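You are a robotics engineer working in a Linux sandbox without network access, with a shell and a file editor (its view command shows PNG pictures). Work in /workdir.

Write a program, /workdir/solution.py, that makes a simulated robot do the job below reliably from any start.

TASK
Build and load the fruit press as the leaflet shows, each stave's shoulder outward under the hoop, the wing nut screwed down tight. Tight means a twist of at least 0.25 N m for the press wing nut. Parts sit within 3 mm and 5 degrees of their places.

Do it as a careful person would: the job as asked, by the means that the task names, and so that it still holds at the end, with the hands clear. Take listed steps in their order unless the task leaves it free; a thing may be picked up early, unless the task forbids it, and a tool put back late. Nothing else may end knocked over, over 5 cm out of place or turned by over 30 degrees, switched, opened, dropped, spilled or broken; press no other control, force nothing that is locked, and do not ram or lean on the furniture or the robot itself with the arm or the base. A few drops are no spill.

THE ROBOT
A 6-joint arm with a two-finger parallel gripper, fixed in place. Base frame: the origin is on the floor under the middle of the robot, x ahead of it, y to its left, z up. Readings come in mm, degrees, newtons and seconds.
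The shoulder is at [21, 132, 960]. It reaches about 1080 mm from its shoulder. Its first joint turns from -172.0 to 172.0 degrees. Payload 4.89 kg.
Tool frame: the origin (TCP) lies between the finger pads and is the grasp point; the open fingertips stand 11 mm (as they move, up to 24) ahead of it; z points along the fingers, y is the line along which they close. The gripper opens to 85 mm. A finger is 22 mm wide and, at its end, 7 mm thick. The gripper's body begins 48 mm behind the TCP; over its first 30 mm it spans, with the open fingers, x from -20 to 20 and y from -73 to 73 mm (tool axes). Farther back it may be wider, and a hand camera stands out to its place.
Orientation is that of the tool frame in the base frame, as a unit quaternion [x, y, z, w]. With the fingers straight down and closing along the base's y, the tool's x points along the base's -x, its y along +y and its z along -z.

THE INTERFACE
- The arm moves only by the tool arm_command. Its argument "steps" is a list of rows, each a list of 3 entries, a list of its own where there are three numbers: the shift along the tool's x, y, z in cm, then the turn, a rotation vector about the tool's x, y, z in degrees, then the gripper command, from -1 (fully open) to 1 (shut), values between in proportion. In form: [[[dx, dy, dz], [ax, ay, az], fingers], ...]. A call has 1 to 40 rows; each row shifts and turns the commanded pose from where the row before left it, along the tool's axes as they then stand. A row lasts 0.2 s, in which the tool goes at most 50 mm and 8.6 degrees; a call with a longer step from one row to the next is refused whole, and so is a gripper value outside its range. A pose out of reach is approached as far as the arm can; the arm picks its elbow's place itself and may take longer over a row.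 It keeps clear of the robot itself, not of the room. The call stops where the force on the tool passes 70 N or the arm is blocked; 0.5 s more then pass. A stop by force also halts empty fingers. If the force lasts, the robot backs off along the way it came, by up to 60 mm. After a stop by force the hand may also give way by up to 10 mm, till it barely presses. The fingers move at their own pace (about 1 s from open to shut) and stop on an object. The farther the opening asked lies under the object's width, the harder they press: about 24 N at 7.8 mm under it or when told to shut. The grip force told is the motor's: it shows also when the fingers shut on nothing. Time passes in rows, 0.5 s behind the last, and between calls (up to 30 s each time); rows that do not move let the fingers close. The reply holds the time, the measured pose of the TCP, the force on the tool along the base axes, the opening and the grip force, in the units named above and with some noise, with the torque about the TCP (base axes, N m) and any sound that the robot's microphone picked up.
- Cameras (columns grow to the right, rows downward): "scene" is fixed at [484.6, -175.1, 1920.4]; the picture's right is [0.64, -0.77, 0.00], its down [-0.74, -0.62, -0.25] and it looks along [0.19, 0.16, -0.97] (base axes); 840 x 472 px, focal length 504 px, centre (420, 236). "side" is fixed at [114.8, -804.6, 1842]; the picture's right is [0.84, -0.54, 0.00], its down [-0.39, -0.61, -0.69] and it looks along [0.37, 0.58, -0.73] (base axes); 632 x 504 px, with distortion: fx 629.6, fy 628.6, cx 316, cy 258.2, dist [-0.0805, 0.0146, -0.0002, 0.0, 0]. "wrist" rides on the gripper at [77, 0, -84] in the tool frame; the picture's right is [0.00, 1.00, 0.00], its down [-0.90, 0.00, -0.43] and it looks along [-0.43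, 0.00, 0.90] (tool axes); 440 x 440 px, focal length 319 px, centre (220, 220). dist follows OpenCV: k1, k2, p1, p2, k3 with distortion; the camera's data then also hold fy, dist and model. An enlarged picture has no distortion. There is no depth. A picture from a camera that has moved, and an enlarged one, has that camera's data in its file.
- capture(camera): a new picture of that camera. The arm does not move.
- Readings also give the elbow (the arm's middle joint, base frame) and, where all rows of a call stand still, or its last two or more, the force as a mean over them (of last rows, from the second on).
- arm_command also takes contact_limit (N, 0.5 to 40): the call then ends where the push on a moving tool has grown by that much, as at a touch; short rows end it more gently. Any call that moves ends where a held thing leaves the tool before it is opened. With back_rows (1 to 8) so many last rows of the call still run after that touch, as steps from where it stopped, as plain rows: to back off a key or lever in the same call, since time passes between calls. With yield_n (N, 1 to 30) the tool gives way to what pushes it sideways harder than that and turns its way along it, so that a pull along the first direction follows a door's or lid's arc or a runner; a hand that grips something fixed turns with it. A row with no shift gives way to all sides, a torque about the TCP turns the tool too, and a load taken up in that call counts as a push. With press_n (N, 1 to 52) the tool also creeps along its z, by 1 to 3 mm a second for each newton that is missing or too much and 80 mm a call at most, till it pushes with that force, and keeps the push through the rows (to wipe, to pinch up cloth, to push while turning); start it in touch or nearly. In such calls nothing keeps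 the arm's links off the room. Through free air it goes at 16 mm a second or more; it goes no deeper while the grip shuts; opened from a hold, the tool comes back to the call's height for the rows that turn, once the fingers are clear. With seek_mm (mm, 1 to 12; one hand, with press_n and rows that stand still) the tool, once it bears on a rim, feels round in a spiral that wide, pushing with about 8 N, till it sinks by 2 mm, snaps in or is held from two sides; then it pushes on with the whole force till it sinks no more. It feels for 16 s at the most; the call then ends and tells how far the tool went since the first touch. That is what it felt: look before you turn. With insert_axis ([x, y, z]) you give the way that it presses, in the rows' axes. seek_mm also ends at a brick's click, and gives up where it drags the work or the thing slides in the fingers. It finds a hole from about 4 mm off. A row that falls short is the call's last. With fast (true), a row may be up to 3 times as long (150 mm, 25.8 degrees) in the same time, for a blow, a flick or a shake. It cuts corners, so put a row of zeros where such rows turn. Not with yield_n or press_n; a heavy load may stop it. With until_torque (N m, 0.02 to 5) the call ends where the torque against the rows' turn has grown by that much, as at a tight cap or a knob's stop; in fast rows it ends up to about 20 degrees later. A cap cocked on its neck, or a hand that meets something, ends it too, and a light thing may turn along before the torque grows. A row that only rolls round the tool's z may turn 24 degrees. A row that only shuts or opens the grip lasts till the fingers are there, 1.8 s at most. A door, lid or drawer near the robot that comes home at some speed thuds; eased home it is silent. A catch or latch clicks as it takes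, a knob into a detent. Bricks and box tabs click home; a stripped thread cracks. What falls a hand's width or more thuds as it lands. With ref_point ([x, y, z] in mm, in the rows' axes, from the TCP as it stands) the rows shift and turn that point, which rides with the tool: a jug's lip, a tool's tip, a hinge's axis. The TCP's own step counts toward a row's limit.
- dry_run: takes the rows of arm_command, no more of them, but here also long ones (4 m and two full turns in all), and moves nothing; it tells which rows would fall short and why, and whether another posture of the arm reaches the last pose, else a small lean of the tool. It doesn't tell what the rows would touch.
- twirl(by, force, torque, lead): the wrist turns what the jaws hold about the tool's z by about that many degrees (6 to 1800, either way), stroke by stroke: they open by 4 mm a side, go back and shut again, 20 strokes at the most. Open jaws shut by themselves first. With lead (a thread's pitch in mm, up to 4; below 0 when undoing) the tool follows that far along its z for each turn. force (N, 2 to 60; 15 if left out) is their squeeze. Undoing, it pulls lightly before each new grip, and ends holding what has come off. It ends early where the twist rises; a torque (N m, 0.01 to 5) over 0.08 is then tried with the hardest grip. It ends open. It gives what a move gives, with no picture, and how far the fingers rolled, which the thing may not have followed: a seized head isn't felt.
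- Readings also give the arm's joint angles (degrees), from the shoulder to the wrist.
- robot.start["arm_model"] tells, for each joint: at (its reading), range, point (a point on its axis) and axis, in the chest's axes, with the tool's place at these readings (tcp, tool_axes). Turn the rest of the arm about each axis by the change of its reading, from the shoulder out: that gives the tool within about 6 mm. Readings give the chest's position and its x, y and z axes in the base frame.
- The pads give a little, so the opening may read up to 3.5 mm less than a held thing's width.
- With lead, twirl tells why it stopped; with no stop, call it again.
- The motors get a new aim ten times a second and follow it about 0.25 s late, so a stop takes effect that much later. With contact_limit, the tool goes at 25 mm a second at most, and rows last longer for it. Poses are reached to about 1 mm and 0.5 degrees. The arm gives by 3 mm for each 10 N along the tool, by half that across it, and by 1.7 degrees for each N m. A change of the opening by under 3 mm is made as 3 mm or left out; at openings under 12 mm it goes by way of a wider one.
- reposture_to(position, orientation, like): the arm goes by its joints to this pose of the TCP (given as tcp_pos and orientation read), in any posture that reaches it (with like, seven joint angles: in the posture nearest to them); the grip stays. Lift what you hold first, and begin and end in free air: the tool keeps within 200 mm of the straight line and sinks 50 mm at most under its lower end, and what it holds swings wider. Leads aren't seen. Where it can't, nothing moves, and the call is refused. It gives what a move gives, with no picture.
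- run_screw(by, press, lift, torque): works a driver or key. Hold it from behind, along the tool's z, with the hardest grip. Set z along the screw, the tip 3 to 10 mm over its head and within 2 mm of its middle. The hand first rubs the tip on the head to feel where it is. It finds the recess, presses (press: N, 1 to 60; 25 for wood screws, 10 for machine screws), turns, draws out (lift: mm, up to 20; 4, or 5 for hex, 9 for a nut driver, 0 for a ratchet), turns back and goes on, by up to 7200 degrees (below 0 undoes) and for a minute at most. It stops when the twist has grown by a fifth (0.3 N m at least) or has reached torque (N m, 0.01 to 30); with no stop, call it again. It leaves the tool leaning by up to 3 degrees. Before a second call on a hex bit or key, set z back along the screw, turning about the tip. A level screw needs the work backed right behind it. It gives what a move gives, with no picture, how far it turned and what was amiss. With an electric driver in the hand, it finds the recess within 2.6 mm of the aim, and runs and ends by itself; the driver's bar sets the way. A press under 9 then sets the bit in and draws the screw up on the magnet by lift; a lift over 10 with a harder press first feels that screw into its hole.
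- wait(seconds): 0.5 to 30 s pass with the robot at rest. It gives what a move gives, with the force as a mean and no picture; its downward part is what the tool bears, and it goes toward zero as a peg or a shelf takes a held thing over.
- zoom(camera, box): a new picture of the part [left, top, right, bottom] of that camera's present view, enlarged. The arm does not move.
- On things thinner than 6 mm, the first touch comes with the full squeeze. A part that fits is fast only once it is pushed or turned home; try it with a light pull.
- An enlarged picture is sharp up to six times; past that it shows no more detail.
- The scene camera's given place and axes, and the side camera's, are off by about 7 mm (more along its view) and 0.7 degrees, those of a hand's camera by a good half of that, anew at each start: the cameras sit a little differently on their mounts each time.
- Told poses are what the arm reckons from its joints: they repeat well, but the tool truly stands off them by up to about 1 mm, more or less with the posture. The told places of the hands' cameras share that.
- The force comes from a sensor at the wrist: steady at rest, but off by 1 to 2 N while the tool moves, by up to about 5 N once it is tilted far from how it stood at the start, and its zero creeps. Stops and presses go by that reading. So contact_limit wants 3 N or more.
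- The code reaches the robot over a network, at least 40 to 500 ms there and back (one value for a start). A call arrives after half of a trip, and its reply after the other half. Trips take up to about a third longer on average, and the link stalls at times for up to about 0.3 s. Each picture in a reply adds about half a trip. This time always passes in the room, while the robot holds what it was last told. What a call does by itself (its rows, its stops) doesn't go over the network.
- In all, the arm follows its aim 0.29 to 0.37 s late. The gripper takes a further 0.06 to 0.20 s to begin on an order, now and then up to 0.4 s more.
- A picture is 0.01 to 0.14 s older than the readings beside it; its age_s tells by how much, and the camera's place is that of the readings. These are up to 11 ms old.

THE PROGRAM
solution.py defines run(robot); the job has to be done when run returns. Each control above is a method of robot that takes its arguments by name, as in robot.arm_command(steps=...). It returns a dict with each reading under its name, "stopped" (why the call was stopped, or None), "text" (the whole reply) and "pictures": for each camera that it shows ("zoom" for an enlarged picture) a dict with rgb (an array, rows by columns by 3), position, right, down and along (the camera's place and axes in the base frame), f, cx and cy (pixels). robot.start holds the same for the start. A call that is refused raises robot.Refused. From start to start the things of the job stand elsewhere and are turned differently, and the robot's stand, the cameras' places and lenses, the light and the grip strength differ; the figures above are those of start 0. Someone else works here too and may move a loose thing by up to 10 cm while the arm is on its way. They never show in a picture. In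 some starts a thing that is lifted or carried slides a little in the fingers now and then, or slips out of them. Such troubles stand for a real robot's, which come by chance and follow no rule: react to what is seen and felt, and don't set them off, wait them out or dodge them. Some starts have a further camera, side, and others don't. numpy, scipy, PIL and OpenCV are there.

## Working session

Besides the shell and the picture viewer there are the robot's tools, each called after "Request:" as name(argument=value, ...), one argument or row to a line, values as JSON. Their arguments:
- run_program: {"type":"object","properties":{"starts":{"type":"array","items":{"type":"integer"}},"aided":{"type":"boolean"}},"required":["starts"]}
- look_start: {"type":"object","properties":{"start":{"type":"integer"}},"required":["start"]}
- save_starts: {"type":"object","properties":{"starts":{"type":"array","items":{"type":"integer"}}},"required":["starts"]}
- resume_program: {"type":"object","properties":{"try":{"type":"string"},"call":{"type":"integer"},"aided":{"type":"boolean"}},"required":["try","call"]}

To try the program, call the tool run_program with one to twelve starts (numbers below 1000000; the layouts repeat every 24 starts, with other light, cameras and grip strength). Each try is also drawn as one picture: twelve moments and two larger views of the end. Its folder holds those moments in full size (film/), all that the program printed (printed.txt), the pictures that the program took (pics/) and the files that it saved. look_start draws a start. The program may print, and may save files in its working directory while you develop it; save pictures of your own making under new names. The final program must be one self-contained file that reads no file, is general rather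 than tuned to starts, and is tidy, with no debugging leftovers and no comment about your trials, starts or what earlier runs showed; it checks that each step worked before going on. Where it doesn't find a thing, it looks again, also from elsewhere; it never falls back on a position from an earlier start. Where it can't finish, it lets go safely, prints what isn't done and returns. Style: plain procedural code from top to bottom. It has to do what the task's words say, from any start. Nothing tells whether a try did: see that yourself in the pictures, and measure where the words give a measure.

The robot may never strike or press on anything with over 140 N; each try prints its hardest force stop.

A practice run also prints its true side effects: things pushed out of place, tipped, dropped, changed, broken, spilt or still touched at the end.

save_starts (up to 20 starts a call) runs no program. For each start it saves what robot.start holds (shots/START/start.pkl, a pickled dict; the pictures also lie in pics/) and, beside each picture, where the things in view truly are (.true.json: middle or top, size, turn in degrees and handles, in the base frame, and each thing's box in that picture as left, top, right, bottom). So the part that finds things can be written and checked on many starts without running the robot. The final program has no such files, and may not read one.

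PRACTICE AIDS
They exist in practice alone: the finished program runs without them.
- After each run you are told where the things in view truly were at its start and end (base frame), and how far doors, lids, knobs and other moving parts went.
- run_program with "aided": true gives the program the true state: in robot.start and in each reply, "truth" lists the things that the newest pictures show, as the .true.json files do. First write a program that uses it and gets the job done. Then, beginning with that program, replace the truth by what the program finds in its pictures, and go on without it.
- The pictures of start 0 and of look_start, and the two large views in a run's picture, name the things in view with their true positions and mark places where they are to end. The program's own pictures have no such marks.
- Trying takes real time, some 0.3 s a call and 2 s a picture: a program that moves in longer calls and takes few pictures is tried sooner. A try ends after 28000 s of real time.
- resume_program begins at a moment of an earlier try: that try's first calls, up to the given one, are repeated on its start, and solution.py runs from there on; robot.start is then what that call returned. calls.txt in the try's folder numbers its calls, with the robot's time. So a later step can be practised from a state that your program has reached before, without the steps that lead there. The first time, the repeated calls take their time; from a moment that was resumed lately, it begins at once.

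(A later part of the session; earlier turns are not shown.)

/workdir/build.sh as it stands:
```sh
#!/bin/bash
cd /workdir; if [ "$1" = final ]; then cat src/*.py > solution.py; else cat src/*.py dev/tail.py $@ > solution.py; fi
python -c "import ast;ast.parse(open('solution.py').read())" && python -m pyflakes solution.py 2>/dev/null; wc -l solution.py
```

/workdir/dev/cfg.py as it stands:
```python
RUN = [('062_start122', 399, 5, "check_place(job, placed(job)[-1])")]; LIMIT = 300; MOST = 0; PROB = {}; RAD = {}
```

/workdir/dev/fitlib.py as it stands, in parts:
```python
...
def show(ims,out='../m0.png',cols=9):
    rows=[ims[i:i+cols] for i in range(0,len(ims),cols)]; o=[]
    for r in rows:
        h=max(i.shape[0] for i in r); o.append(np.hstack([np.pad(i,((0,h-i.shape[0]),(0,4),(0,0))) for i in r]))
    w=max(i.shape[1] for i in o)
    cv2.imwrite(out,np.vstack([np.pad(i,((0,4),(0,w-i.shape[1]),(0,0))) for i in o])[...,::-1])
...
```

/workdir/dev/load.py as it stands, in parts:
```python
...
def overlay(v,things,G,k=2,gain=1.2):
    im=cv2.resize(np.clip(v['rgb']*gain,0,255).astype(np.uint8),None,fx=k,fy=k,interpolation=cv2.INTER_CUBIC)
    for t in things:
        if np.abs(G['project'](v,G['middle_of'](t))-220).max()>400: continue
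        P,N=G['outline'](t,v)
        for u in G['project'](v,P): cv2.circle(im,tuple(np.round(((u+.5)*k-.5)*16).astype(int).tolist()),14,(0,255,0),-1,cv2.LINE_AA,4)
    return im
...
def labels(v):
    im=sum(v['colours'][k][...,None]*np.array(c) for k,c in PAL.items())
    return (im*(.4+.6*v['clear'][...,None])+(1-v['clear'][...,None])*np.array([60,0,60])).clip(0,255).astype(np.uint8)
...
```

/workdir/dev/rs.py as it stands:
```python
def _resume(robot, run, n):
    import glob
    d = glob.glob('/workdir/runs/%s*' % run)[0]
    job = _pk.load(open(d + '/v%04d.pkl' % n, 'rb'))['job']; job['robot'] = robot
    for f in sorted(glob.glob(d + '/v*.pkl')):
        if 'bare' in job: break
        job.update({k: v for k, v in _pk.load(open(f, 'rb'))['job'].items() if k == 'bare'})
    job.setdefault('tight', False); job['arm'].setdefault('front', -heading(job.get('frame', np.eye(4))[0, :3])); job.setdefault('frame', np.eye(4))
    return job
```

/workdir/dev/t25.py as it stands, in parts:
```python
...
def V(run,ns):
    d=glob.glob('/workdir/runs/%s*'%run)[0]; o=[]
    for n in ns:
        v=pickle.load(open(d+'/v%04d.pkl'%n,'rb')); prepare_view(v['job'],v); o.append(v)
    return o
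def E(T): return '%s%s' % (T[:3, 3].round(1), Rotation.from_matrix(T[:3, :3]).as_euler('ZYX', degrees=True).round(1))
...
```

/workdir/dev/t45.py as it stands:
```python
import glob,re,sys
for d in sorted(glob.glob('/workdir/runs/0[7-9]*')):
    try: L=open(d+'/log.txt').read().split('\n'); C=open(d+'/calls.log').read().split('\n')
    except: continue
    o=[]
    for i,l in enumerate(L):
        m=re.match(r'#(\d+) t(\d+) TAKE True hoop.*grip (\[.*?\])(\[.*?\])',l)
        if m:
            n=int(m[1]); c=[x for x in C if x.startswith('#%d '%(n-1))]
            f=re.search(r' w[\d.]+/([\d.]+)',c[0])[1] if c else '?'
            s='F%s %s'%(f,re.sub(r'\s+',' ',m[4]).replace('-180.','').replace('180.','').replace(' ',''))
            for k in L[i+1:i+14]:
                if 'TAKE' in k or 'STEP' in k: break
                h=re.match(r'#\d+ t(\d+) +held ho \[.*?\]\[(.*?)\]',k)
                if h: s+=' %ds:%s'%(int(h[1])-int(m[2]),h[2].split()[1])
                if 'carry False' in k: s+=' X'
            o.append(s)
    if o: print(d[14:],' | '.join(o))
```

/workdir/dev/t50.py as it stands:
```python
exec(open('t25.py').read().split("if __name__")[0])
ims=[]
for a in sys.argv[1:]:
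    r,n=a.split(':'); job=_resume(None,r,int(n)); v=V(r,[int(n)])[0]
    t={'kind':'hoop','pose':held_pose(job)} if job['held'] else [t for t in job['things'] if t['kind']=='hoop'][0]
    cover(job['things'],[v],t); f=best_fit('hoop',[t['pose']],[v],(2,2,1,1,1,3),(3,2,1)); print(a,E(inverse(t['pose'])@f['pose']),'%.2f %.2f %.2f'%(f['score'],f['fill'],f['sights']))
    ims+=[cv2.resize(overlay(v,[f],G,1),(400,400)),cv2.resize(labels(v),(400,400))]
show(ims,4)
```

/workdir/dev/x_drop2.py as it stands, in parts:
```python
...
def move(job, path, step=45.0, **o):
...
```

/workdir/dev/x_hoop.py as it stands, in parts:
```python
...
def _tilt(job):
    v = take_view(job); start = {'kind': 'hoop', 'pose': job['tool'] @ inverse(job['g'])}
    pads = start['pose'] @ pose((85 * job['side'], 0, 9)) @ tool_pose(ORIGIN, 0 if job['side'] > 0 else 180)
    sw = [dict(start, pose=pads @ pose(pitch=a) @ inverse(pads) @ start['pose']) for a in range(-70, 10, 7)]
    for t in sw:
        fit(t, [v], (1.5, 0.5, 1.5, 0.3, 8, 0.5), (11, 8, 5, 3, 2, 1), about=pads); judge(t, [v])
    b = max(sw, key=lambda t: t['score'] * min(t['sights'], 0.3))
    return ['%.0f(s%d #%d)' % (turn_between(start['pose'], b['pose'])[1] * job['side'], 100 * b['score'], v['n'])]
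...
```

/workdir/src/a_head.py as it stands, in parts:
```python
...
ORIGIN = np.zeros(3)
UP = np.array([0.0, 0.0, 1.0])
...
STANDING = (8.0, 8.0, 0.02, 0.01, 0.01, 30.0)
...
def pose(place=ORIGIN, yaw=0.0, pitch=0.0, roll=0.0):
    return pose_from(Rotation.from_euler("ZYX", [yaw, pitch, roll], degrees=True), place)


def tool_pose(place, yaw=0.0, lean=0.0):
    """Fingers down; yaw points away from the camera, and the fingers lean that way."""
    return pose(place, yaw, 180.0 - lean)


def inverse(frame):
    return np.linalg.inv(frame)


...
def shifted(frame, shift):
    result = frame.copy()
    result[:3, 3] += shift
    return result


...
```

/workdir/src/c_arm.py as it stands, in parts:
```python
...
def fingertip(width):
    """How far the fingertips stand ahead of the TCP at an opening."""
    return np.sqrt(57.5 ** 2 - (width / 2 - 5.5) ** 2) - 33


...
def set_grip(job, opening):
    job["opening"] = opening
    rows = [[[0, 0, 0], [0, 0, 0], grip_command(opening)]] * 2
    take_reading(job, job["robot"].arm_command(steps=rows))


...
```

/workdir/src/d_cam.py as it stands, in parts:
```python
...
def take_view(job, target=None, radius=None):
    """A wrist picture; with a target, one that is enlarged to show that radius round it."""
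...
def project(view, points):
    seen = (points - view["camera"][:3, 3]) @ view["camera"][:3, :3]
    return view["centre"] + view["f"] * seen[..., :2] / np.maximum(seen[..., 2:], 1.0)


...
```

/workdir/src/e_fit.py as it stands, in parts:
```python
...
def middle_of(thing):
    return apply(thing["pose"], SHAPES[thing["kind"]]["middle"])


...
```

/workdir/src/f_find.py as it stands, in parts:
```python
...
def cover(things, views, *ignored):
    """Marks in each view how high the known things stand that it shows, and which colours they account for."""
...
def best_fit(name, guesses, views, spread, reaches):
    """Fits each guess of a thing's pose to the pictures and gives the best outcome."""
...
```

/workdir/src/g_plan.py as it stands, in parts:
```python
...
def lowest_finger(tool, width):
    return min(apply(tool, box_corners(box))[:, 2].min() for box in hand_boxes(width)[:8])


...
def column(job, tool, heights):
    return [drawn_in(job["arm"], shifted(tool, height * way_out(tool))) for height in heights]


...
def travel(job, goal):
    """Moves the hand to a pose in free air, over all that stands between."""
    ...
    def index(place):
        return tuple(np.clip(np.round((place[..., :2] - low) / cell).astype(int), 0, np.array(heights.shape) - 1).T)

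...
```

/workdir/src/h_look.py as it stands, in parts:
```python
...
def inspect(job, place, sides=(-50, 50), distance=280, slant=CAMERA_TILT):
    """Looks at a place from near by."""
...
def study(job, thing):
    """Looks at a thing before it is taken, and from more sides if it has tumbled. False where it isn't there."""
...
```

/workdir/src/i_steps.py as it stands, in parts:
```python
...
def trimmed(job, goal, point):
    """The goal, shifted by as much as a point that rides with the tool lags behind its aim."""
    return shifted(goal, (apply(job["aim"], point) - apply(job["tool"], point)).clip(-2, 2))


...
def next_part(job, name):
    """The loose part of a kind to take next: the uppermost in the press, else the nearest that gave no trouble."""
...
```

View /workdir/runs/071_start127/film.png

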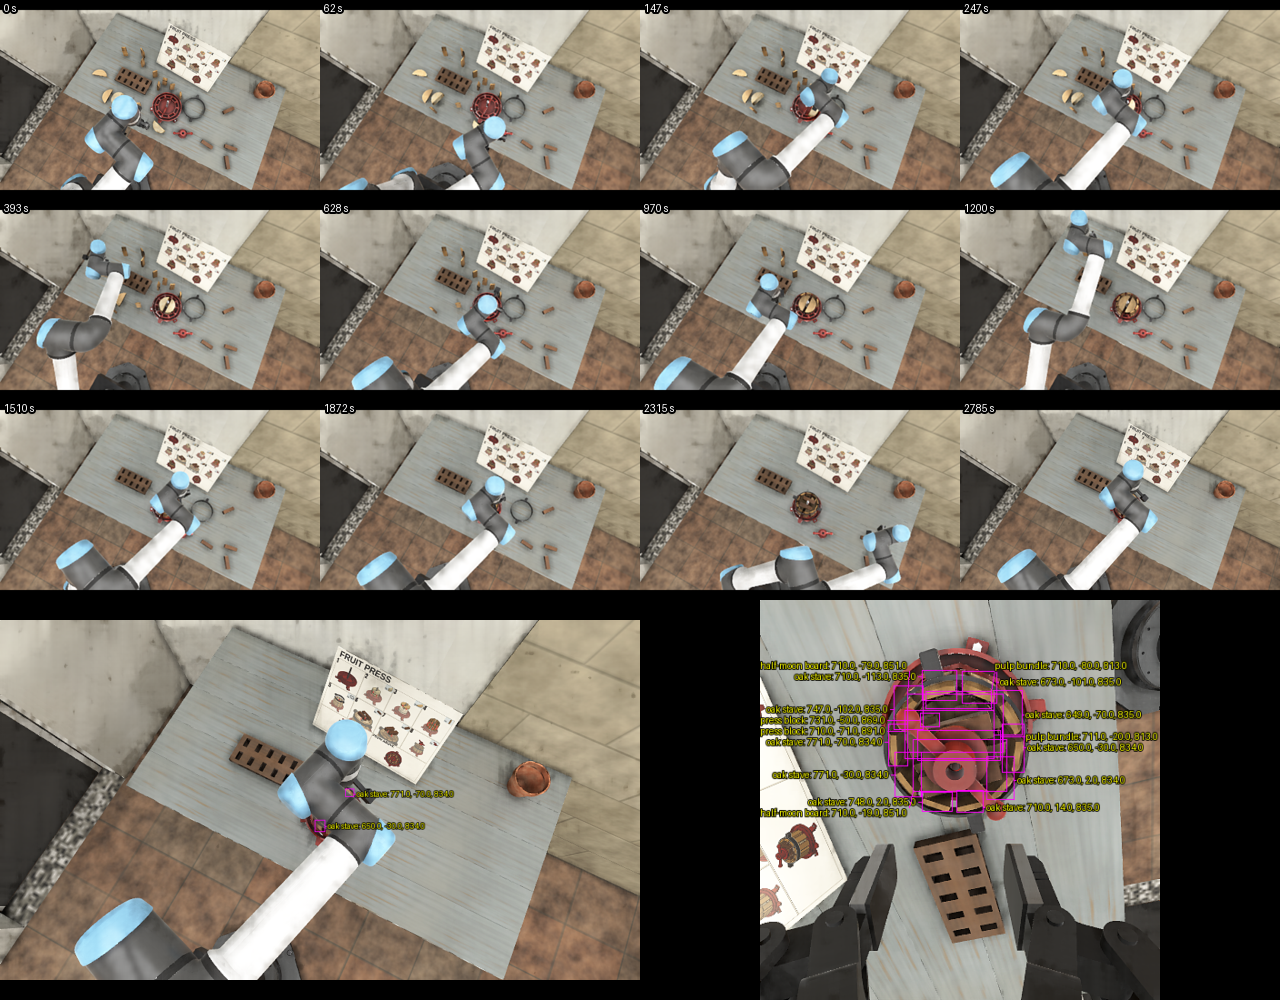

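```bash
cd /workdir/dev; python t50.py 071_start127:495 071_start127:591 071_start127:625 071_start127:722 2>&1 | tail; cd ..; python dev/t45.py 2>&1 | tail -32; cat dev/x_hoop.py
```

```text
071_start127:495 [ 0.2  1.  -2. ][-0.9  0.1  0.5] 0.47 0.95 0.32
071_start127:591 [-0.4 -1.6 -0.4][ 0.3 -2.4  1.9] 0.51 0.95 0.20
071_start127:625 [ 0.4 -0.  -2. ][ 0.9 -0.1  0.4] 0.48 0.95 0.32
071_start127:722 [-2.8 -0.4 -4.9][-0.6 -6.   1.2] 0.59 0.95 0.19
070_start122 F19.6 [-0.0.] 29s:0. | F0.0 [-0.-15.] 26s:0. | F19.7 [-0.0.] 28s:0. | F0.0 [-0.-15.] 26s:0. | F19.1 [-0.0.] 29s:0. | F19.3 [-15.] 28s:0.
071_start126 F29.7 [-0.-15.] 26s:0.
071_start127 F23.0 [-15.] X 27s:-23.2 66s:-3.4 | F23.1 [0.] X 22s:-40.5 49s:0. | F22.4 [-15.] X 26s:-22.2 65s:-7. | F22.9 [0.] X 23s:-24.4 34s:-7.2
071_start128 F36.4 [-0.-15.] 23s:0.
071_start129 F30.0 [0.-15.] 26s:0.
071_start130 F26.8 [-0.-15.] 27s:0.
071_start131 F31.7 [-15.] 25s:0.
071_start132 F28.9 [-15.] 27s:0.
071_start133 F22.5 [-0.-15.] 26s:0.
071_start134 F40.6 [0.] 21s:0.
071_start135 F31.1 [-15.] 26s:0.
exec(open('/workdir/dev/rs.py').read())
def _tilt(job):
    v = take_view(job); start = {'kind': 'hoop', 'pose': job['tool'] @ inverse(job['g'])}
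    pads = start['pose'] @ pose((85 * job['side'], 0, 9)) @ tool_pose(ORIGIN, 0 if job['side'] > 0 else 180)
    sw = [dict(start, pose=pads @ pose(pitch=a) @ inverse(pads) @ start['pose']) for a in range(-70, 10, 7)]
    for t in sw:
        fit(t, [v], (1.5, 0.5, 1.5, 0.3, 8, 0.5), (11, 8, 5, 3, 2, 1), about=pads); judge(t, [v])
    b = max(sw, key=lambda t: t['score'] * min(t['sights'], 0.3))
    return ['%.0f(s%d #%d)' % (turn_between(start['pose'], b['pose'])[1] * job['side'], 100 * b['score'], v['n'])]
def _test(robot):
    job = _resume(robot, '062_start122', 316)
    hoop = next_part(job, 'hoop'); study(job, hoop)
    GRIPS['hoop'] = GRIPS['hoop'][:2]
    side = job['side'] = np.sign(plan_move(job, hoop, [make_goal(hoop['pose'], 0)])['grip'][0, 3])
    exec(open('/workdir/dev/cfg.py').read(), globals())
    for r, z, lean, guard in VARS:
        study(job, hoop)
        if np.sum(hoop['pose'][:3, 0] * (job.get('ax', hoop['pose'][:3, 0]))) < 0: hoop['pose'] = hoop['pose'] @ pose(yaw=180)
        job['ax'] = hoop['pose'][:3, 0]
        tool = hoop['pose'] @ pose((side * r, 0, z)) @ tool_pose(ORIGIN, 0 if side > 0 else 180, lean) @ pose((11 - fingertip(16)) * UP)
        tool = shifted(tool, max(0.0, job["table"] + 1.0 - lowest_finger(tool, 16)) * UP)
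        job['opening'] = 50
        travel(job, column(job, tool, [80])[0]); move(job, column(job, tool, (55, 35)), step=20)
        ok = move(job, [trimmed(job, tool, ORIGIN)], step=5, contact_limit=5)
        set_grip(job, 0); at = job['aim']; w = job['width']; job['g'] = inverse(hoop['pose']) @ job['tool']; v = take_view(job); f = best_fit('hoop', [hoop['pose']], [v], (3, 3, 0.02, 0.01, 0.01, 0.5), (4, 3, 2, 1)); print('  moved', (inverse(hoop['pose']) @ f['pose'])[:2, 3], (inverse(f['pose']) @ job['tool'])[:3, 3]); job['g'] = inverse(f['pose']) @ job['tool']
        up = shifted(at, 200 * UP); out = []
        move(job, [up], step=21, **({'contact_limit': 7} if guard else {}))
        out += _tilt(job)
        for k in range(3):
            move(job, [shifted(up, (-100, 0, 0)), shifted(up, (-100, -80, 0)), up], step=21, **({'contact_limit': 7} if guard else {}))
            out += _tilt(job)
        print(r, z, lean, guard, ok, (inverse(hoop['pose']) @ at)[:3, 3].round(1), 'w', w, out, flush=True)
        move(job, [shifted(at, 120 * UP)], step=20); move(job, [shifted(at, 1 * UP)], step=4)
        set_grip(job, 30); move(job, column(job, job['aim'], (20, 60, 100)), step=20)
```

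View /workdir/m0.png

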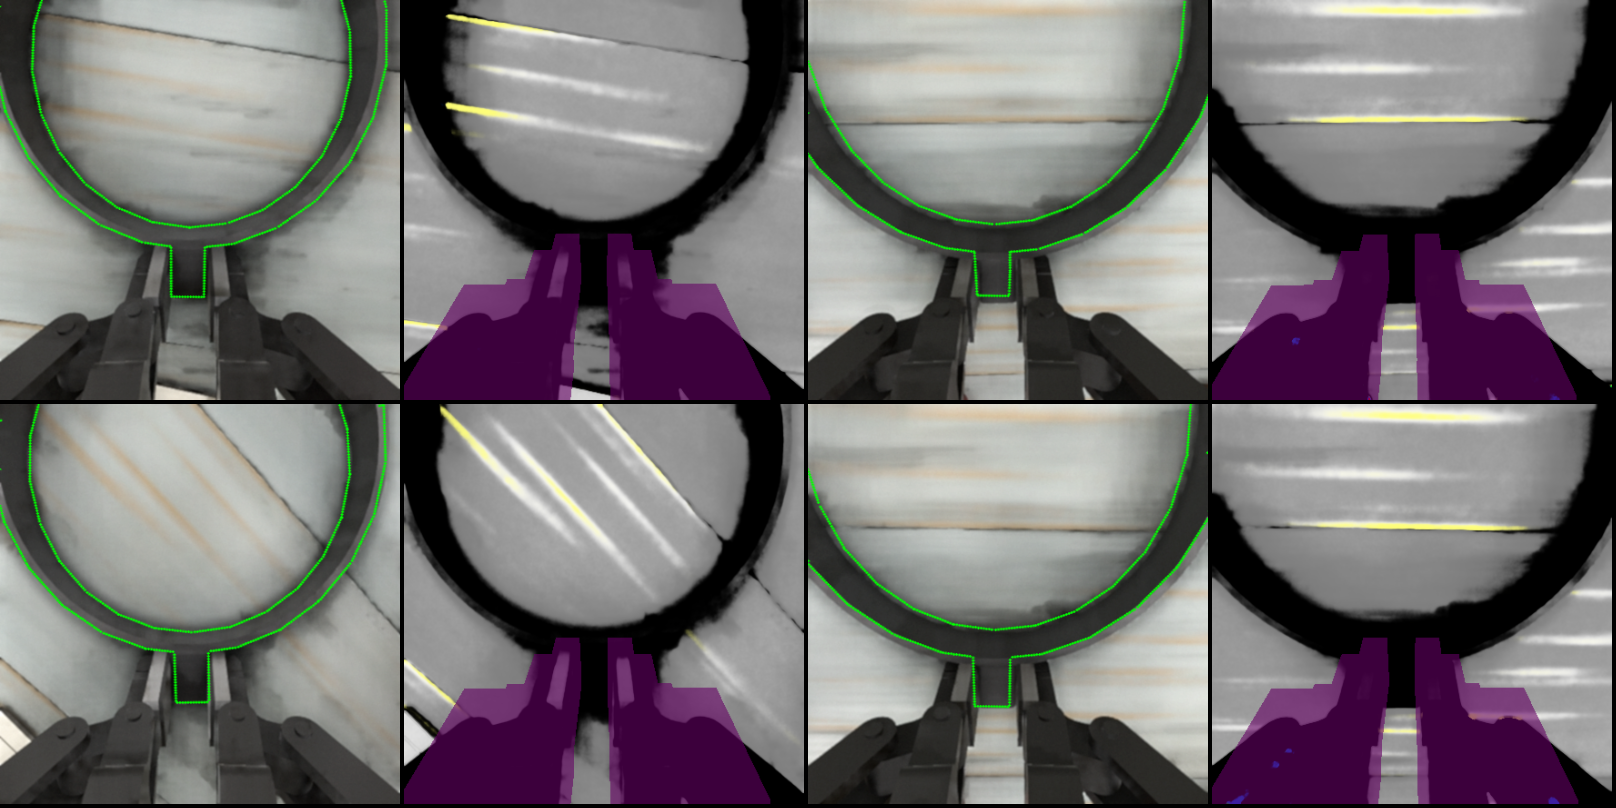

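```bash
cd /workdir; sed -i "s/'062_start122', 316/'071_start127', 485/" dev/x_hoop.py; cat dev/rs.py | head -40; cat > dev/cfg.py <<'E'
VARS=[(82.5,12,-15,1),(80.5,12,-15,1),(80.7,12,0,1),(78.7,12,0,1),(83.4,12,-30,1),(81.4,12,-30,1)]
E
./build.sh dev/x_hoop.py
```

```text
def _resume(robot, run, n):
    import glob
    d = glob.glob('/workdir/runs/%s*' % run)[0]
    job = _pk.load(open(d + '/v%04d.pkl' % n, 'rb'))['job']; job['robot'] = robot
    for f in sorted(glob.glob(d + '/v*.pkl')):
        if 'bare' in job: break
        job.update({k: v for k, v in _pk.load(open(f, 'rb'))['job'].items() if k == 'bare'})
    job.setdefault('tight', False); job['arm'].setdefault('front', -heading(job.get('frame', np.eye(4))[0, :3])); job.setdefault('frame', np.eye(4))
    return job
2245 solution.py
```

Request:
resume_program(
  try="071_start127",
  call=485,
  aided=true,
)

```text
start 127: the program ran to its end; ended at 1836 s after 130 calls; force stops 2, the hardest at 78 N; side effects: none; picture: runs/072_start127/film.png
truly, at the start (base frame, mm): oak stave middle [915.0, 236.0, 792.0], turned 91.0 degrees; oak stave middle [810.0, 60.0, 792.0], turned -82.0 degrees; oak stave middle [535.0, 244.0, 792.0], turned -13.0 degrees; oak stave middle [857.0, 37.0, 792.0], turned -170.0 degrees; oak stave middle [812.0, -97.0, 792.0], turned -64.0 degrees; oak stave middle [638.0, 119.0, 792.0], turned 31.0 degrees; oak stave middle [978.0, 269.0, 792.0], turned -32.0 degrees; oak stave middle [877.0, 122.0, 792.0], turned 51.0 degrees; oak stave middle [930.0, 385.0, 792.0], turned -152.0 degrees; oak stave middle [849.0, -20.0, 792.0], turned 32.0 degrees; pulp bundle middle [561.0, -57.0, 771.0], turned 162.0 degrees; half-moon board middle [606.0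, 354.0, 747.0], turned 92.0 degrees; pulp bundle middle [619.0, 277.0, 771.0], turned 74.0 degrees; half-moon board middle [729.0, 475.0, 747.0], turned 17.0 degrees; press block middle [880.0, -423.0, 751.0], turned -40.0 degrees; press block middle [660.0, -523.0, 751.0], turned 98.0 degrees
truly, at the end (base frame, mm): oak stave middle [672.0, -102.0, 834.0], turned -125.0 degrees; oak stave middle [771.0, -30.0, 834.0], turned 18.0 degrees; oak stave middle [673.0, 2.0, 834.0], turned 126.0 degrees; oak stave middle [748.0, 2.0, 834.0], turned 54.0 degrees; oak stave middle [748.0, -102.0, 834.0], turned -54.0 degrees; oak stave middle [710.0, -111.0, 835.0], turned -90.0 degrees; oak stave middle [649.0, -30.0, 834.0], turned 162.0 degrees; oak stave middle [710.0, 14.0, 834.0], turned 90.0 degrees; oak stave middle [649.0, -69.0, 834.0], turned -162.0 degrees; oak stave middle [771.0, -70.0, 834.0], turned -18.0 degrees; pulp bundle middle [710.0, -80.0, 813.0], turned -90.0 degrees; half-moon board middle [711.0, -79.0, 851.0], turned -89.0 degrees; pulp bundle middle [711.0, -20.0, 813.0], turned 90.0 degrees; half-moon board middle [710.0, -19.0, 851.0], turned 90.0 degrees; press block middle [880.0, -423.0, 751.0], turned -40.0 degrees; press block middle [660.0, -523.0, 751.0], turned 98.0 degrees
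  moved [ 2.2 -0.5] [-88.1   0.5  27.6]
82.5 12 -15 1 True [-86.1   0.   27.8] w 16.0 ['-11(s90 #15)', '-35(s88 #17)', '-35(s87 #19)', '-35(s87 #21)']
  moved [-3.7  1.1] [-79.9  -1.   27. ]
80.5 12 -15 1 True [-83.8  -0.   27.3] w 16.0 ['-12(s86 #36)', '-18(s86 #38)', '-19(s87 #40)', '-20(s87 #42)']
  moved [5.1 0.1] [-86.   -0.7  25.6]
80.7 12 0 1 True [-80.6  -0.1  25.4] w 16.0 ['-4(s89 #57)', '-6(s92 #59)', '-72(s84 #61)', '-72(s85 #63)']
  moved [2.3 1.2] [-83.3  -4.5  25.6]
78.7 12 0 1 True [-78.8   0.3  25.4] w 19.4 ['-36(s11 #78)', '-17(s11 #80)', '-36(s5 #82)', '-30(s4 #84)']
  moved [ 0. -0.] [-90.5   0.1  27.7]
83.4 12 -30 1 True [-90.5  -0.1  27.8] w 9.5 ['-63(s2 #99)', '7(s2 #101)', '-61(s6 #103)', '-70(s6 #105)']
  moved [-1.3 -0.2] [-87.6  -0.2  28.6]
81.4 12 -30 1 True [-88.4  -0.1  27.9] w 10.3 ['-70(s7 #120)', '-70(s7 #122)', '-70(s7 #124)', '-69(s8 #126)']
```

```bash
cd /workdir/dev; cat t9.py; cat t25.py | head -40; cat ../src/f_find.py
```

```text
from load import *
exec(source()); G=globals(); ims=[]
for a in sys.argv[1:]:
    r,n=a.split(':'); d=glob.glob('/workdir/runs/%s*'%r)[0]
    v=pickle.load(open(d+'/v%04d.pkl'%int(n),'rb')); job=v['job']; prepare_view(job,v)
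    T=[t for t in job['things'] if t['kind'] not in ('base','spindle')]
    ims.append(overlay(v,T,G,int(os.environ.get('K',1))))
    if os.environ.get('L'): ims.append(labels(v))
show(ims,4)
from load import *
exec(source()); G=globals(); exec(open('rs.py').read().replace('_pk','pickle'))
def V(run,ns):
    d=glob.glob('/workdir/runs/%s*'%run)[0]; o=[]
    for n in ns:
        v=pickle.load(open(d+'/v%04d.pkl'%n,'rb')); prepare_view(v['job'],v); o.append(v)
    return o
def E(T): return '%s%s' % (T[:3, 3].round(1), Rotation.from_matrix(T[:3, :3]).as_euler('ZYX', degrees=True).round(1))
if __name__=='__main__':
  job=_resume(None,'048_start72',398); b=[t for t in job['things'] if 'left' in t][0]; print(E(b['pose']))
  job2=_resume(None,'048_start72',402); print(E([t for t in job2['things'] if 'left' in t][0]['pose']))
  ims=[]
  for ns in ((398,400),(402,404,406,408)):
    vs=V('048_start72',ns); cover(job["things"],vs,b)
    for v in vs:
        t=dict(b); judge(t,[v]); print(v['n'],{k:round(float(t[k]),2) for k in ('score','fill','sights')})
        c=project(v,middle_of(b)).astype(int); crop=lambda im,k:im[max(0,(c[1]-70)*k):(c[1]+70)*k,max(0,(c[0]-70)*k):(c[0]+70)*k]
        ims+= [crop(overlay(v,[b],G,2),2),cv2.resize(crop(labels(v),1),None,fx=2,fy=2,interpolation=0)]
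        print('   tint',np.median(sample(v['tints'],project(v,apply(b['pose'],SHAPES['block']['inner']))),axis=0)*[1,1,4])
    f=best_fit('block',[b['pose']],vs,STACKED,(4,2,1.5,1)); print(E(f['pose']),f['score'],f['fill'])
  show(ims,6)


# ---------------------------------------------------------------- finding things

def evidence(views, images, low, high, cell):
    """For each cell of a box, the mean of the images over the views that show it."""
    count = np.ceil((np.array(high) - low) / cell).astype(int) + 1
    total = np.zeros((count[2], count[0], count[1], 2), np.float32)
    for view, image in zip(views, images):
        lens = np.array([[view["f"], 0, view["centre"][0]], [0, view["f"], view["centre"][1]], [0, 0, 1]])
        lens = lens @ inverse(view["camera"])[:3]
        for height, layer in zip(low[2] + cell * np.arange(count[2]), total):
            shown = view["clear"] * (view["height"] < height + 4)
            warp = lens @ [[0, cell, low[0]], [cell, 0, low[1]], [0, 0, height], [0, 0, 1]]
            layer += cv2.warpPerspective(cv2.merge([image * shown, shown]), warp, layer.shape[1::-1],
                                         flags=cv2.WARP_INVERSE_MAP + cv2.INTER_LINEAR)
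    return (total[..., 0] / np.maximum(total[..., 1], 1.7)).transpose(1, 2, 0)


def height_map(thing, view):
    """For each pixel, the height at which it meets a thing; zero where it doesn't."""
    heights, points = np.zeros_like(view["clear"]), points_of(thing)
    pixels = np.round(project(view, points)).astype(int)[:, ::-1]
    inside = np.all((pixels >= 0) & (pixels < heights.shape), axis=1)
    np.maximum.at(heights, tuple(pixels[inside].T), np.float32(points[inside, 2]))
    size = 2 * int(SHAPES[thing["kind"]]["spacing"] * scale_at(view, middle_of(thing))) + 3
    return cv2.morphologyEx(heights, cv2.MORPH_CLOSE, np.ones((size, size))) * hull_mask(view, pieces_of(thing))


def cover(things, views, *ignored):
    """Marks in each view how high the known things stand that it shows, and which colours they account for."""
    for view in views:
        view["height"], front = np.zeros_like(view["clear"]), np.full(view["clear"].shape, -1, np.int8)
        shown = [thing for thing in things if not any(thing is other for other in ignored)
                 and in_sight(view, points_of(thing)[::20]).any()]
        for number, thing in enumerate(shown):
            heights = height_map(thing, view)
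            front[heights > view["height"]] = number
            if thing["kind"] != "leaflet":
                view["height"] = np.maximum(view["height"], heights)
        colours = [SHAPES[thing["kind"]]["colour"] for thing in shown]
        view["known"] = {name: cv2.dilate(np.uint8([name in ACCOUNTS_FOR.get(colour, [colour]) for colour in colours]
                                                   + [False])[front], np.ones((5, 5))) for name in COLOURS}


def judge(thing, views):
    """How much of a thing's outline and surface the pictures bear out, and how much of it they show.

    Less is asked of the hoop's surface, which mirrors the wood.
    """
    kind, enough = SHAPES[thing["kind"]], 0.4 if thing["kind"] == "hoop" else 0.7
    hits, fills, sights = [], [], 0.0
    for view in views:
        points, normals, image = silhouette_edges(thing, view)
        scale, shown = scale_at(view, middle_of(thing)), in_sight(view, points)
        found, falls = find_edges(view, points, normals, image, 2.5 * max(1.0, scale), max(2.0, scale))
        misses = norm(found - project(view, points)) / max(1.1, 0.9 * scale)
        hits.append((np.minimum(falls / 0.2, 1) / (1 + misses ** 4))[shown])
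        points = apply(thing["pose"], kind["inner"])
        suits = (view["colours"][kind["colour"]] + kindred(kind["colour"], view)) / 2
        fills.append(sample(suits, project(view, points))[in_sight(view, points)])
        sights += shown.mean() if len(shown) else 0.0
    match, fill = (sum(map(np.sum, part)) / (sum(map(len, part)) + 1) for part in (hits, fills))
    thing.update(score=match * min(1.0, fill / enough), fill=fill, sights=sights)
    return thing["score"]


def over_press(job, places):
    return norm(places[..., :2] - job["press"][:2, 3]) < 80


def in_press(job, thing):
    return over_press(job, middle_of(thing))


def on_spindle(job, thing):
    return stands(thing) and norm(middle_of(thing)[:2] - job["press"][:2, 3]) < 4


def rest_height(job, name, feet):
    """The height that a thing would rest on with its foot near each place: the table's, or its own in the press."""
    levels = np.array([job["table"]] + [job["press"][2, 3] + places[0][0][2]
                                        for kind, _, places in STEPS.values() if kind == name])
    return levels[abs(feet[..., 2:] - levels).argmin(-1) * over_press(job, feet)]


def guess_pose(job, name, volume, low, seed, attitudes):
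    """A random search round a seed for the pose that best fills the volume: at rest in an attitude, or any."""
    kind, chance = SHAPES[name], job["chance"]
    inner, shell = len(kind["inner"]), len(kind["shell"])
    probes = (np.vstack([kind["inner"], kind["shell"]]) - kind["middle"]).astype(np.float32)
    weights = np.repeat([1 / inner, -0.7 / shell], [inner, shell])
    count, axes = (1500 * len(attitudes), UP) if attitudes else (8000, np.ones(3))
    if attitudes:
        angles = np.c_[chance.uniform(0, 360, count), chance.choice(attitudes, count)]
        turns = Rotation.from_euler("ZYX", angles, degrees=True)
    else:
        turns = Rotation.random(count, chance)
    places = seed - turns.apply(chance.choice(kind["inner"], count) - kind["middle"])
    lever = 12 if name == "stave" and attitudes == UPRIGHT else kind["radius"]
    for jitter in (6.0, 4.0, 3.0, 2.0, 1.0, 0.0):
        matrices = turns.as_matrix().astype(np.float32)
        feet = places + np.outer((matrices[:, 2] @ (kind["corners"] - kind["middle"]).T).min(1), UP)
        level = rest_height(job, name, feet) if attitudes else np.maximum(feet[:, 2], job["table"] - 3)
        places[:, 2] += level - feet[:, 2]
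        cells = np.round(((matrices @ probes.T).transpose(0, 2, 1) + (places - low)[:, None]) / CELL).astype(int)
        merits = volume[tuple(cells.clip(0, np.array(volume.shape) - 1).transpose(2, 0, 1))] @ weights
        order = np.argsort(-merits)
        result = pose_from(turns[order[0]], places[order[0]])
        keep = np.repeat(order[:count // 60], 20)
        places = places[keep] + chance.normal(0, jitter, (len(keep), 3))
        turns = Rotation.from_rotvec(chance.normal(0, jitter / lever, (len(keep), 3)) * axes) * turns[keep]
    return result @ pose(-kind["middle"])


def best_fit(name, guesses, views, spread, reaches):
    """Fits each guess of a thing's pose to the pictures and gives the best outcome."""
    tries = [{"kind": name, "pose": guess} for guess in guesses]
    for thing in tries:
        fit(thing, views, spread, reaches)
        judge(thing, views)
    return max(tries, key=score_of)


def let_down(job, name, frame):
    """A thing's pose, raised or lowered till it rests."""
    foot = frame[2, 3] if frame[2, 2] > 0.99 else apply(frame, SHAPES[name]["corners"])[:, 2].min()
    return shifted(frame, (rest_height(job, name, np.r_[apply(frame, SHAPES[name]["middle"])[:2], foot]) - foot) * UP)


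def laid_flat(job, name, frame):
    """The nearest pose in which a thing rests with one of its axes upright."""
    kind, axis = SHAPES[name], np.abs(frame[2, :3]).argmax()
    level = pose_from(Rotation.align_vectors([UP], [frame[:3, axis] * np.sign(frame[2, axis])])[0]) @ frame
    return let_down(job, name, shifted(level, apply(frame, kind["middle"]) - apply(level, kind["middle"])))


def lies_flat(job, thing, slack):
    """Whether a thing rests flat, to within some mm and degrees."""
    flat = laid_flat(job, thing["kind"], thing["pose"])
    height = middle_of(thing)[2] - apply(flat, SHAPES[thing["kind"]]["middle"])[2]
    return abs(height) < slack and norm(turn_between(flat, thing["pose"])) < 2 * slack


def name_top(thing, before):
    """Of a thing's poses that look the same, takes the upright one, or else the nearest to a pose from before."""
    thing["pose"] = max((thing["pose"] @ twin for twin in SHAPES[thing["kind"]]["twins"]),
                        key=lambda frame: 4 * frame[2, 2] + np.sum(frame[:3, :3] * before[:3, :3]))


def settle(job, name, guess, views, resting):
    """The best fit of a rough pose, or of one that it could be mistaken for; if resting, a flat one only."""
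    kind, thing = SHAPES[name], {"kind": name, "pose": guess, "score": 0.0}
    reaches = (12, 8, 5, 3, 2) if name == "rack" else (7, 5, 3, 2, 1.5)

    def variants(frame, step):
        yaws = {"stave": range(0, 360, step), "hoop": range(-20, 21, 10), "wing nut": range(-40, 41, 20)}.get(name, [0])
        rolls = (0, 180) if name == "stave" and frame[2, 2] < 0.9 else (0,)
        return [frame @ pose(kind["middle"], yaw, 0, roll) @ pose(-kind["middle"]) for yaw in yaws for roll in rolls]

    if not resting:
        thing = best_fit(name, variants(guess, 90), views, TUMBLED, (10, 7) + reaches)
    if lies_flat(job, thing, 12):
        flat = laid_flat(job, name, thing["pose"])
        guesses = variants(flat, 45) if flat[2, 2] > 0.9 else [laid_flat(job, name, one) for one in variants(flat, 90)]
        flat = best_fit(name, guesses, views, STANDING, reaches)
        if name in HALF_MOONS and flat["pose"][2, 2] > 0.9 and flat["score"] < 0.75 < flat["fill"] + 0.15:
            guesses = [flat["pose"] @ pose(yaw=yaw) for yaw in range(0, 360, 45)]
            flat = best_fit(name, guesses, views, STANDING, (10,) + reaches)
        thing = flat if flat["score"] > thing["score"] - (0.14 if in_press(job, flat) else 0.07) else thing
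    name_top(thing, guess)
    return thing


def showing(views, place, most=4):
    """The views that show a place best."""
    def merit(view):
        pixel = project(view, place)
        return sample(view["clear"], pixel[None])[0] * scale_at(view, place) * (1 - norm(pixel - 220) / 500)
    return sorted((view for view in views if merit(view) > 0), key=merit, reverse=True)[:most]


def short_of(job, names):
    """Those of the kinds of which not all are known."""
    return [name for name in names if sum(thing["kind"] == name for thing in job["things"]) < SHAPES[name]["count"]]


def unknown_volume(views, colour, low, high):
    """Where the views show a colour; what known things account for counts less."""
    return evidence(views, [view["colours"][colour] * (1 - np.float32(0.6) * view["known"][colour])
                            for view in views], low, high, CELL)


def seeds_of(job, views, name, low, high):
    """The places in a box that most look like a piece of an unknown thing of a kind, best first."""
    volume = unknown_volume(views, SHAPES[name]["colour"], low, high)
    merit = ndimage.uniform_filter(volume, 3)
    if name != "rack":
        merit -= 0.7 * np.maximum(ndimage.uniform_filter(volume, (25, 25, 1)) - 0.4, 0)
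    best = merit.max(2)
    cells = np.argwhere((best == ndimage.maximum_filter(best, 7)) & (best > 0.55))
    cells = cells[np.argsort(-best[tuple(cells.T)])]
    seeds = low + CELL * np.c_[cells, merit.argmax(2)[tuple(cells.T)]]
    return seeds[on_table(job, seeds) & (norm(seeds[:, :2] - job["arm"]["axis"][:2]) < FARTHEST)]


def search(job, views, names, seeds, upright, patience):
    """Adds things of these kinds, all of one colour, that the views show at the seeds."""
    colour, tried = SHAPES[names[0]]["colour"], []
    for seed in seeds:
        if len(tried) == patience or not (short_of(job, names) or upright and not tried and names[0] in CROWD):
            return
        near = showing(views, seed, 5)
        fresh = [sample(view["colours"][colour] * (1 - view["known"][colour]), project(view, seed[None]))[0]
                 for view in near if in_sight(view, seed[None])]
        if (sum(fresh) < max(0.8, 0.4 * len(fresh)) or any(norm(seed - place) < 30 for place in tried)
                or over_press(job, seed) and not short_of(job, names)):
            continue
        span = 2 * SHAPES[names[0]]["radius"] + 10
        low = np.r_[seed[:2] - span, job["table"] + 2]
        volume = unknown_volume(near, colour, low, np.r_[seed[:2] + span, seed[2] + 100])
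        tries = [(name, attitudes) for name in (names if upright else short_of(job, names))
                 for attitudes in ([UPRIGHT] if upright else [[one] for one in LYING.get(name, UPRIGHT)] + [None])]
        thing = max((settle(job, name, guess_pose(job, name, volume, low, seed, attitudes), near, upright)
                     for name, attitudes in tries), key=score_of)
        least = 0.5 if short_of(job, [thing["kind"]]) and (upright or in_press(job, thing)) else 0.6
        if thing["score"] > least and thing["sights"] > 1.1 and could_lie_so(job, thing):
            job["things"].append(thing)
            cover(job["things"], views)
        else:
            tried.append(seed)


def search_basket(job, views):
    """Tries by their edges the ways that a block could lie in the basket, where all the wood looks alike."""
    guesses = [job["press"] @ pose(yaw=yaw) @ pose((out, along, level), 90) for level in (76, 98, 120)
               for yaw in range(0, 360, 20) for out, along in ((21, -8), (21, 8), (30, 0))]
    tries = [best_fit("block", [guess], views, TUMBLED, (8, 5, 3)) for guess in guesses
             if could_lie_so(job, {"kind": "block", "pose": guess})]
    for thing in sorted(tries, key=score_of, reverse=True)[:4]:
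        thing = settle(job, "block", thing["pose"], views, False)
        if thing["score"] > 0.6 and thing["sights"] > 2 and could_lie_so(job, thing):
            job["things"].append(thing)
            return


def search_spindle(job, views):
    """Tries whether the wing nut sits on the spindle, where it is seen against the red of the base."""
    guesses = [job["press"] @ pose((SPINDLE_TOP - depth) * UP, yaw) for depth in (5, 13) for yaw in range(0, 180, 15)]
    thing = best_fit("wing nut", guesses, views, (1, 1, 6, 1, 1, 10), (10, 7, 5, 3, 2))
    if thing["score"] > 0.6 and thing["sights"] > 2:
        job["things"].append(thing)


def could_lie_so(job, thing):
    """Whether a thing has its room to itself and something to rest on."""
    kind, points, back = SHAPES[thing["kind"]], points_of(thing), inverse(thing["pose"])
    for other in job["things"]:
        inner = apply(inverse(back @ other["pose"]), kind["inner"])
        fixed = "place" in other or other["kind"] == "spindle" and thing["kind"] != "wing nut"
        if (np.mean(outside(SHAPES[other["kind"]]["planes"], inner) < 0) > 0.3
                or fixed and outside(kind["planes"], apply(back, points_of(other))).min() < -6):
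            return False
    others = apply(back, around(obstacles(job), middle_of(thing), kind["radius"] + 10))
    return points[:, 2].min() < job["table"] + 10 or len(others) > 0 and outside(kind["planes"], others).min() < 8


def on_table(job, points, margin=15.0):
    return (points[..., :2] @ job["edges"][:, :2].T + job["edges"][:, 2]).max(-1) < -margin


def patches(views, images, low, high, cell=5.0):
    """The patches at the height of low in which the images are bright, as lists of places, largest first."""
    bright = evidence(views, images, low, (*high[:2], low[2]), cell)[..., 0] > 0.5
    labels, count = ndimage.label(ndimage.binary_opening(bright, iterations=2))
    return sorted((np.argwhere(labels == k + 1) * cell + low[:2] for k in range(count)), key=len, reverse=True)


def map_table(job, views, low, high):
    """Finds the table's edges, and the leaflet by the long edge that it stands on."""
    bare = [np.float32((norm(view["tints"][..., :2]) < 0.035) & (view["tints"][..., 2] > -0.2)) for view in views]
    job["bare"] = np.vstack([patch for patch in patches(views, bare, low, high) if len(patch) > 100])
    job["edges"] = ConvexHull(job["bare"]).equations
    cover(job["things"], views)
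    paper = patches(views, [view["colours"]["white"] for view in views], low, high)
    paper = [patch[on_table(job, patch, 0)] for patch in paper]
    paper = np.vstack([np.zeros((0, 2))] + [patch for patch in paper if len(patch) > 200])
    if len(paper):
        corners = cv2.approxPolyDP(cv2.convexHull(paper.astype(np.float32)), 12, True)[:, 0]
        sides = corners - np.roll(corners, -1, axis=0)
        front = np.argmax(sides[:, 1])
        place = (*(corners[front] - sides[front] / 2), job["table"])
        leaflet = {"pose": pose(place, heading(sides[front]) - 90)}
        along = [pose((0, offset, 0)) for offset in range(-160, 161, 40)]
        for steps in (along, [pose((x, 0, 0), yaw) for x in (-40, -20, 0) for yaw in (-9, 0, 9)], along):
            guesses = [leaflet["pose"] @ step for step in steps]
            leaflet = best_fit("leaflet", guesses, views, (20, 30, 1, 0.5, 0.5, 10), (25, 15, 10, 6, 4))
        job["things"].append(leaflet)


def find_things(job, views, low, high, patience):
    """Looks in a box for what is not known yet: first for things that stand, then for any that have tumbled."""
    cover(job["things"], views)
    for upright in (True, False):
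        for names in (["rack"], ["pulp bundle", "board"], ["stave"], ["block"], ["wing nut"], ["hoop"]):
            if short_of(job, names) and (upright or names[0] != "rack") or upright and names[0] in CROWD:
                search(job, views, names, seeds_of(job, views, names[0], low, high), upright, patience)


def refresh(job, thing, views):
    """Fits a known thing anew, and forgets it where the views don't bear it out."""
    name, flat = thing["kind"], lies_flat(job, thing, 1.5)
    guess = laid_flat(job, name, thing["pose"]) if flat else thing["pose"]
    spread = STANDING if flat else STACKED if guess[2, 2] > 0.998 else TUMBLED
    found = best_fit(name, [guess], views, spread, (4, 2, 1.5, 1))
    if found["sights"] < 1.2:
        return
    if found["score"] < 0.85 or spread == TUMBLED or flat and not (thing.get("sure") and guess[2, 2] > 0.9):
        found = max(found, settle(job, name, guess, views, flat), key=score_of)
    if found["score"] < 0.8:
        free = best_fit(name, [found["pose"]], views, TUMBLED, (7, 5, 3, 2, 1.5))
        found = free if free["score"] > found["score"] + (0.15 if in_press(job, thing) else 0.1) else found
    thing.update(found, sure=found["score"] > 0.75)
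    if found["score"] < (0.4 if name == "hoop" or in_press(job, thing) else 0.5):
        forget(job, thing)


def look_again(job, views, low, high, patience):
    """Brings what is known of the loose things in a box up to date."""
    for thing in [thing for thing in job["things"] if is_loose(thing)]:
        place = middle_of(thing)
        if np.all((place > low)[:2] & (place < high)[:2]) and (near := showing(views, place)):
            cover(job["things"], near, thing)
            refresh(job, thing, near)
    find_things(job, views, low, high, patience)


def is_loose(thing):
    return thing["kind"] not in FIXTURES and "place" not in thing


def is_known(job, thing):
    return any(thing is other for other in job["things"])


def forget(job, thing):
    job["things"] = [other for other in job["things"] if other is not thing]
```

```bash
cd /workdir/dev; cat > t51.py <<'E'
exec(open('t25.py').read().split("if __name__")[0])
ims=[]
for a in sys.argv[1:]:
    r,ns=a.split(':'); ns=[int(n) for n in ns.split(',')]; job=_resume(None,r,ns[-1]); vs=V(r,ns)
    t=[t for t in job['things'] if t['kind']=='hoop'][0]
    cover(job['things'],vs,t); f=best_fit('hoop',[t['pose']],vs,STANDING,(4,2,1.5,1)); print(a,E(f['pose']),'%.2f %.2f %.2f'%(f['score'],f['fill'],f['sights']))
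    for v in vs:
        c=project(v,middle_of(f)).astype(int); k=3; h=125
        crop=lambda im,k:cv2.resize(im[max(0,(c[1]-h)*k):(c[1]+h)*k,max(0,(c[0]-h)*k):(c[0]+h)*k],(600,600))
        ims+=[crop(overlay(v,[f],G,k),k),crop(labels(v),1)]
show(ims,2)
E
python t51.py 071_start127:487,489
```

```text
071_start127:487,489 [ 793.2 -213.3  740. ][ 8.7 -0.  -0. ] 0.50 0.90 2.00
```

View /workdir/m0.png

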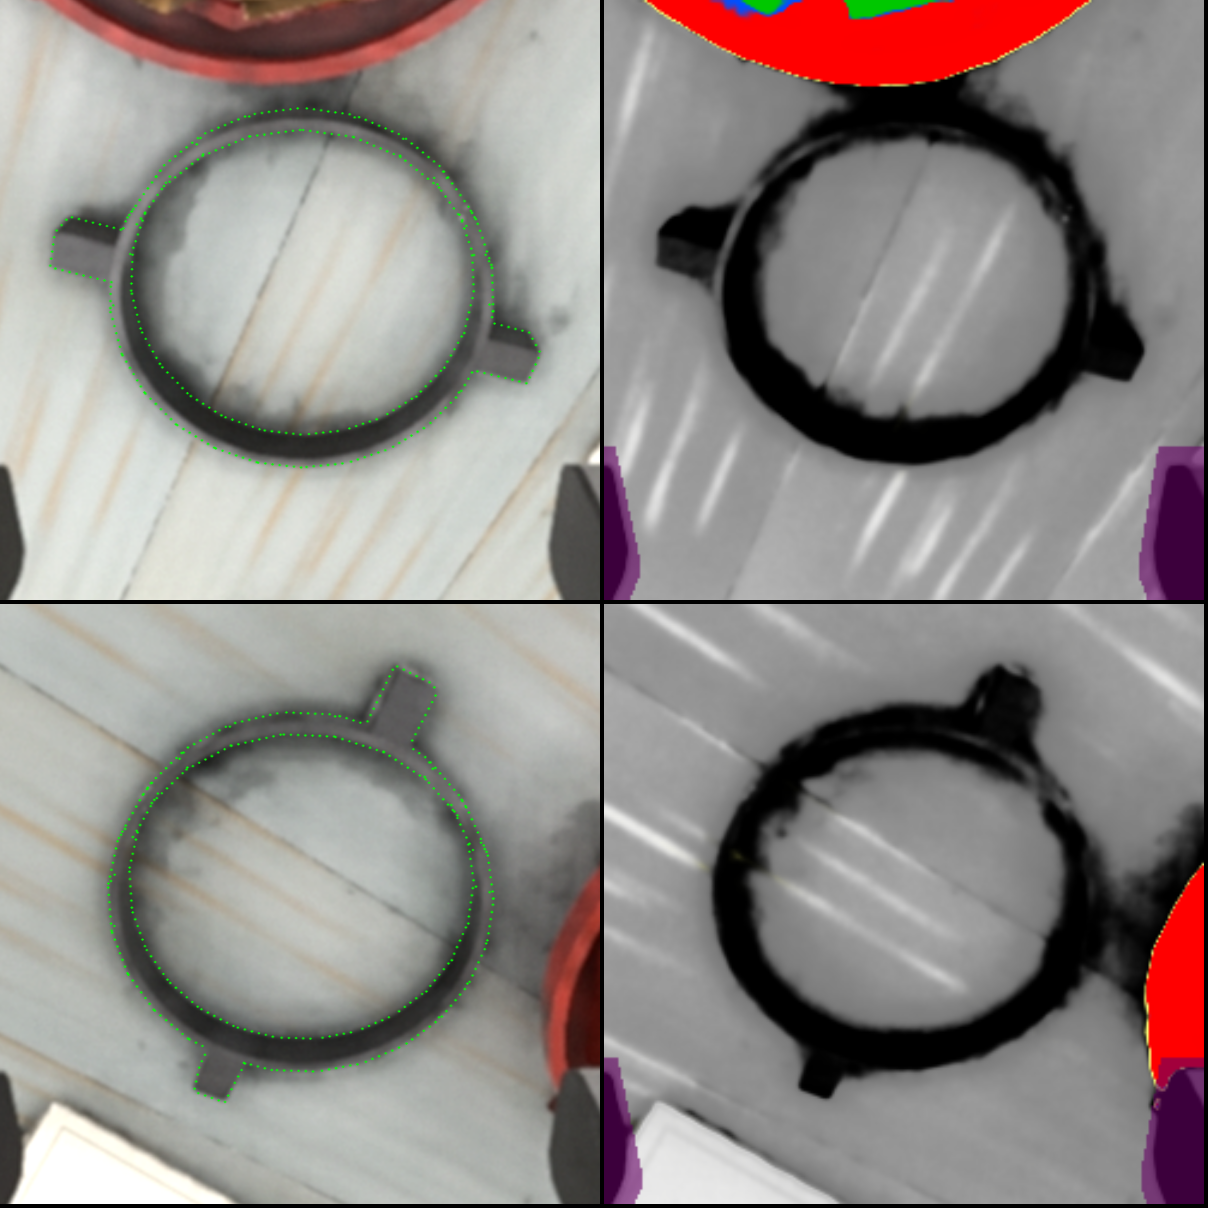

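```bash
cd /workdir; python - <<'E'
s=open('dev/x_hoop.py').read()
a=s.index("    for r, z, lean, guard in VARS:")
s=s[:a]+'''    for r, z, lean, guard in VARS:
        hoop = next_part(job, 'hoop')
        if hoop is None:
            inspect(job, last, (-80, 0, 80), 330); hoop = next_part(job, 'hoop')
        study(job, hoop); last = middle_of(hoop)
        if np.sum(hoop['pose'][:3, 0] * (job.get('ax', hoop['pose'][:3, 0]))) < 0: hoop['pose'] = hoop['pose'] @ pose(yaw=180)
        job['ax'] = hoop['pose'][:3, 0]
        T = lambda r: hoop['pose'] @ pose((side * r, 0, z)) @ tool_pose(ORIGIN, 0 if side > 0 else 180, lean) @ pose((11 - fingertip(16)) * UP)
        lift = max(0.0, job["table"] + 1.5 - lowest_finger(T(r), 16)) * UP
        tool = shifted(T(r + 5), lift)
        job['opening'] = 38
        travel(job, column(job, tool, [80])[0]); move(job, column(job, tool, (55, 35)), step=20)
        ok = move(job, [trimmed(job, tool, ORIGIN)], step=5, contact_limit=5)
        set_grip(job, 20); w0 = job['width']
        ok2 = move(job, [shifted(job['aim'], T(r - 5)[:3, 3] - T(r + 5)[:3, 3])], step=2, contact_limit=10)
        set_grip(job, 0); at = job['aim']; w = job['width']; job['g'] = inverse(hoop['pose']) @ shifted(job['tool'], T(r)[:3, 3] - T(r - 5)[:3, 3]); v = take_view(job)
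        up = shifted(at, 200 * UP); out = []
        move(job, [up], step=21, **({'contact_limit': 7} if guard else {}))
        out += _tilt(job)
        for k in range(3):
            move(job, [shifted(up, (-100, 0, 0)), shifted(up, (-100, -80, 0)), up], step=21, **({'contact_limit': 7} if guard else {}))
            out += _tilt(job)
        print(r, z, lean, guard, ok, ok2, hoop['pose'][:3, 3].round(1), 'w', w0, w, v['n'], out, flush=True)
        at = shifted(at, T(r)[:3, 3] - T(r - 5)[:3, 3])
        for k in range(6):
            if move(job, [shifted(at, 1 * UP)], step=5, contact_limit=12): break
        set_grip(job, 30); move(job, column(job, job['aim'], (20, 60, 100)), step=20)
'''
open('dev/x_hoop.py','w').write(s)
E
cat > dev/cfg.py <<'E'
VARS=[(83.9,12,-15,1),(82.1,12,0,1),(84.6,12,-30,1),(83.9,12,-15,0),(82.1,12,0,0)]
E
./build.sh dev/x_hoop.py
```

```text
2253 solution.py
```

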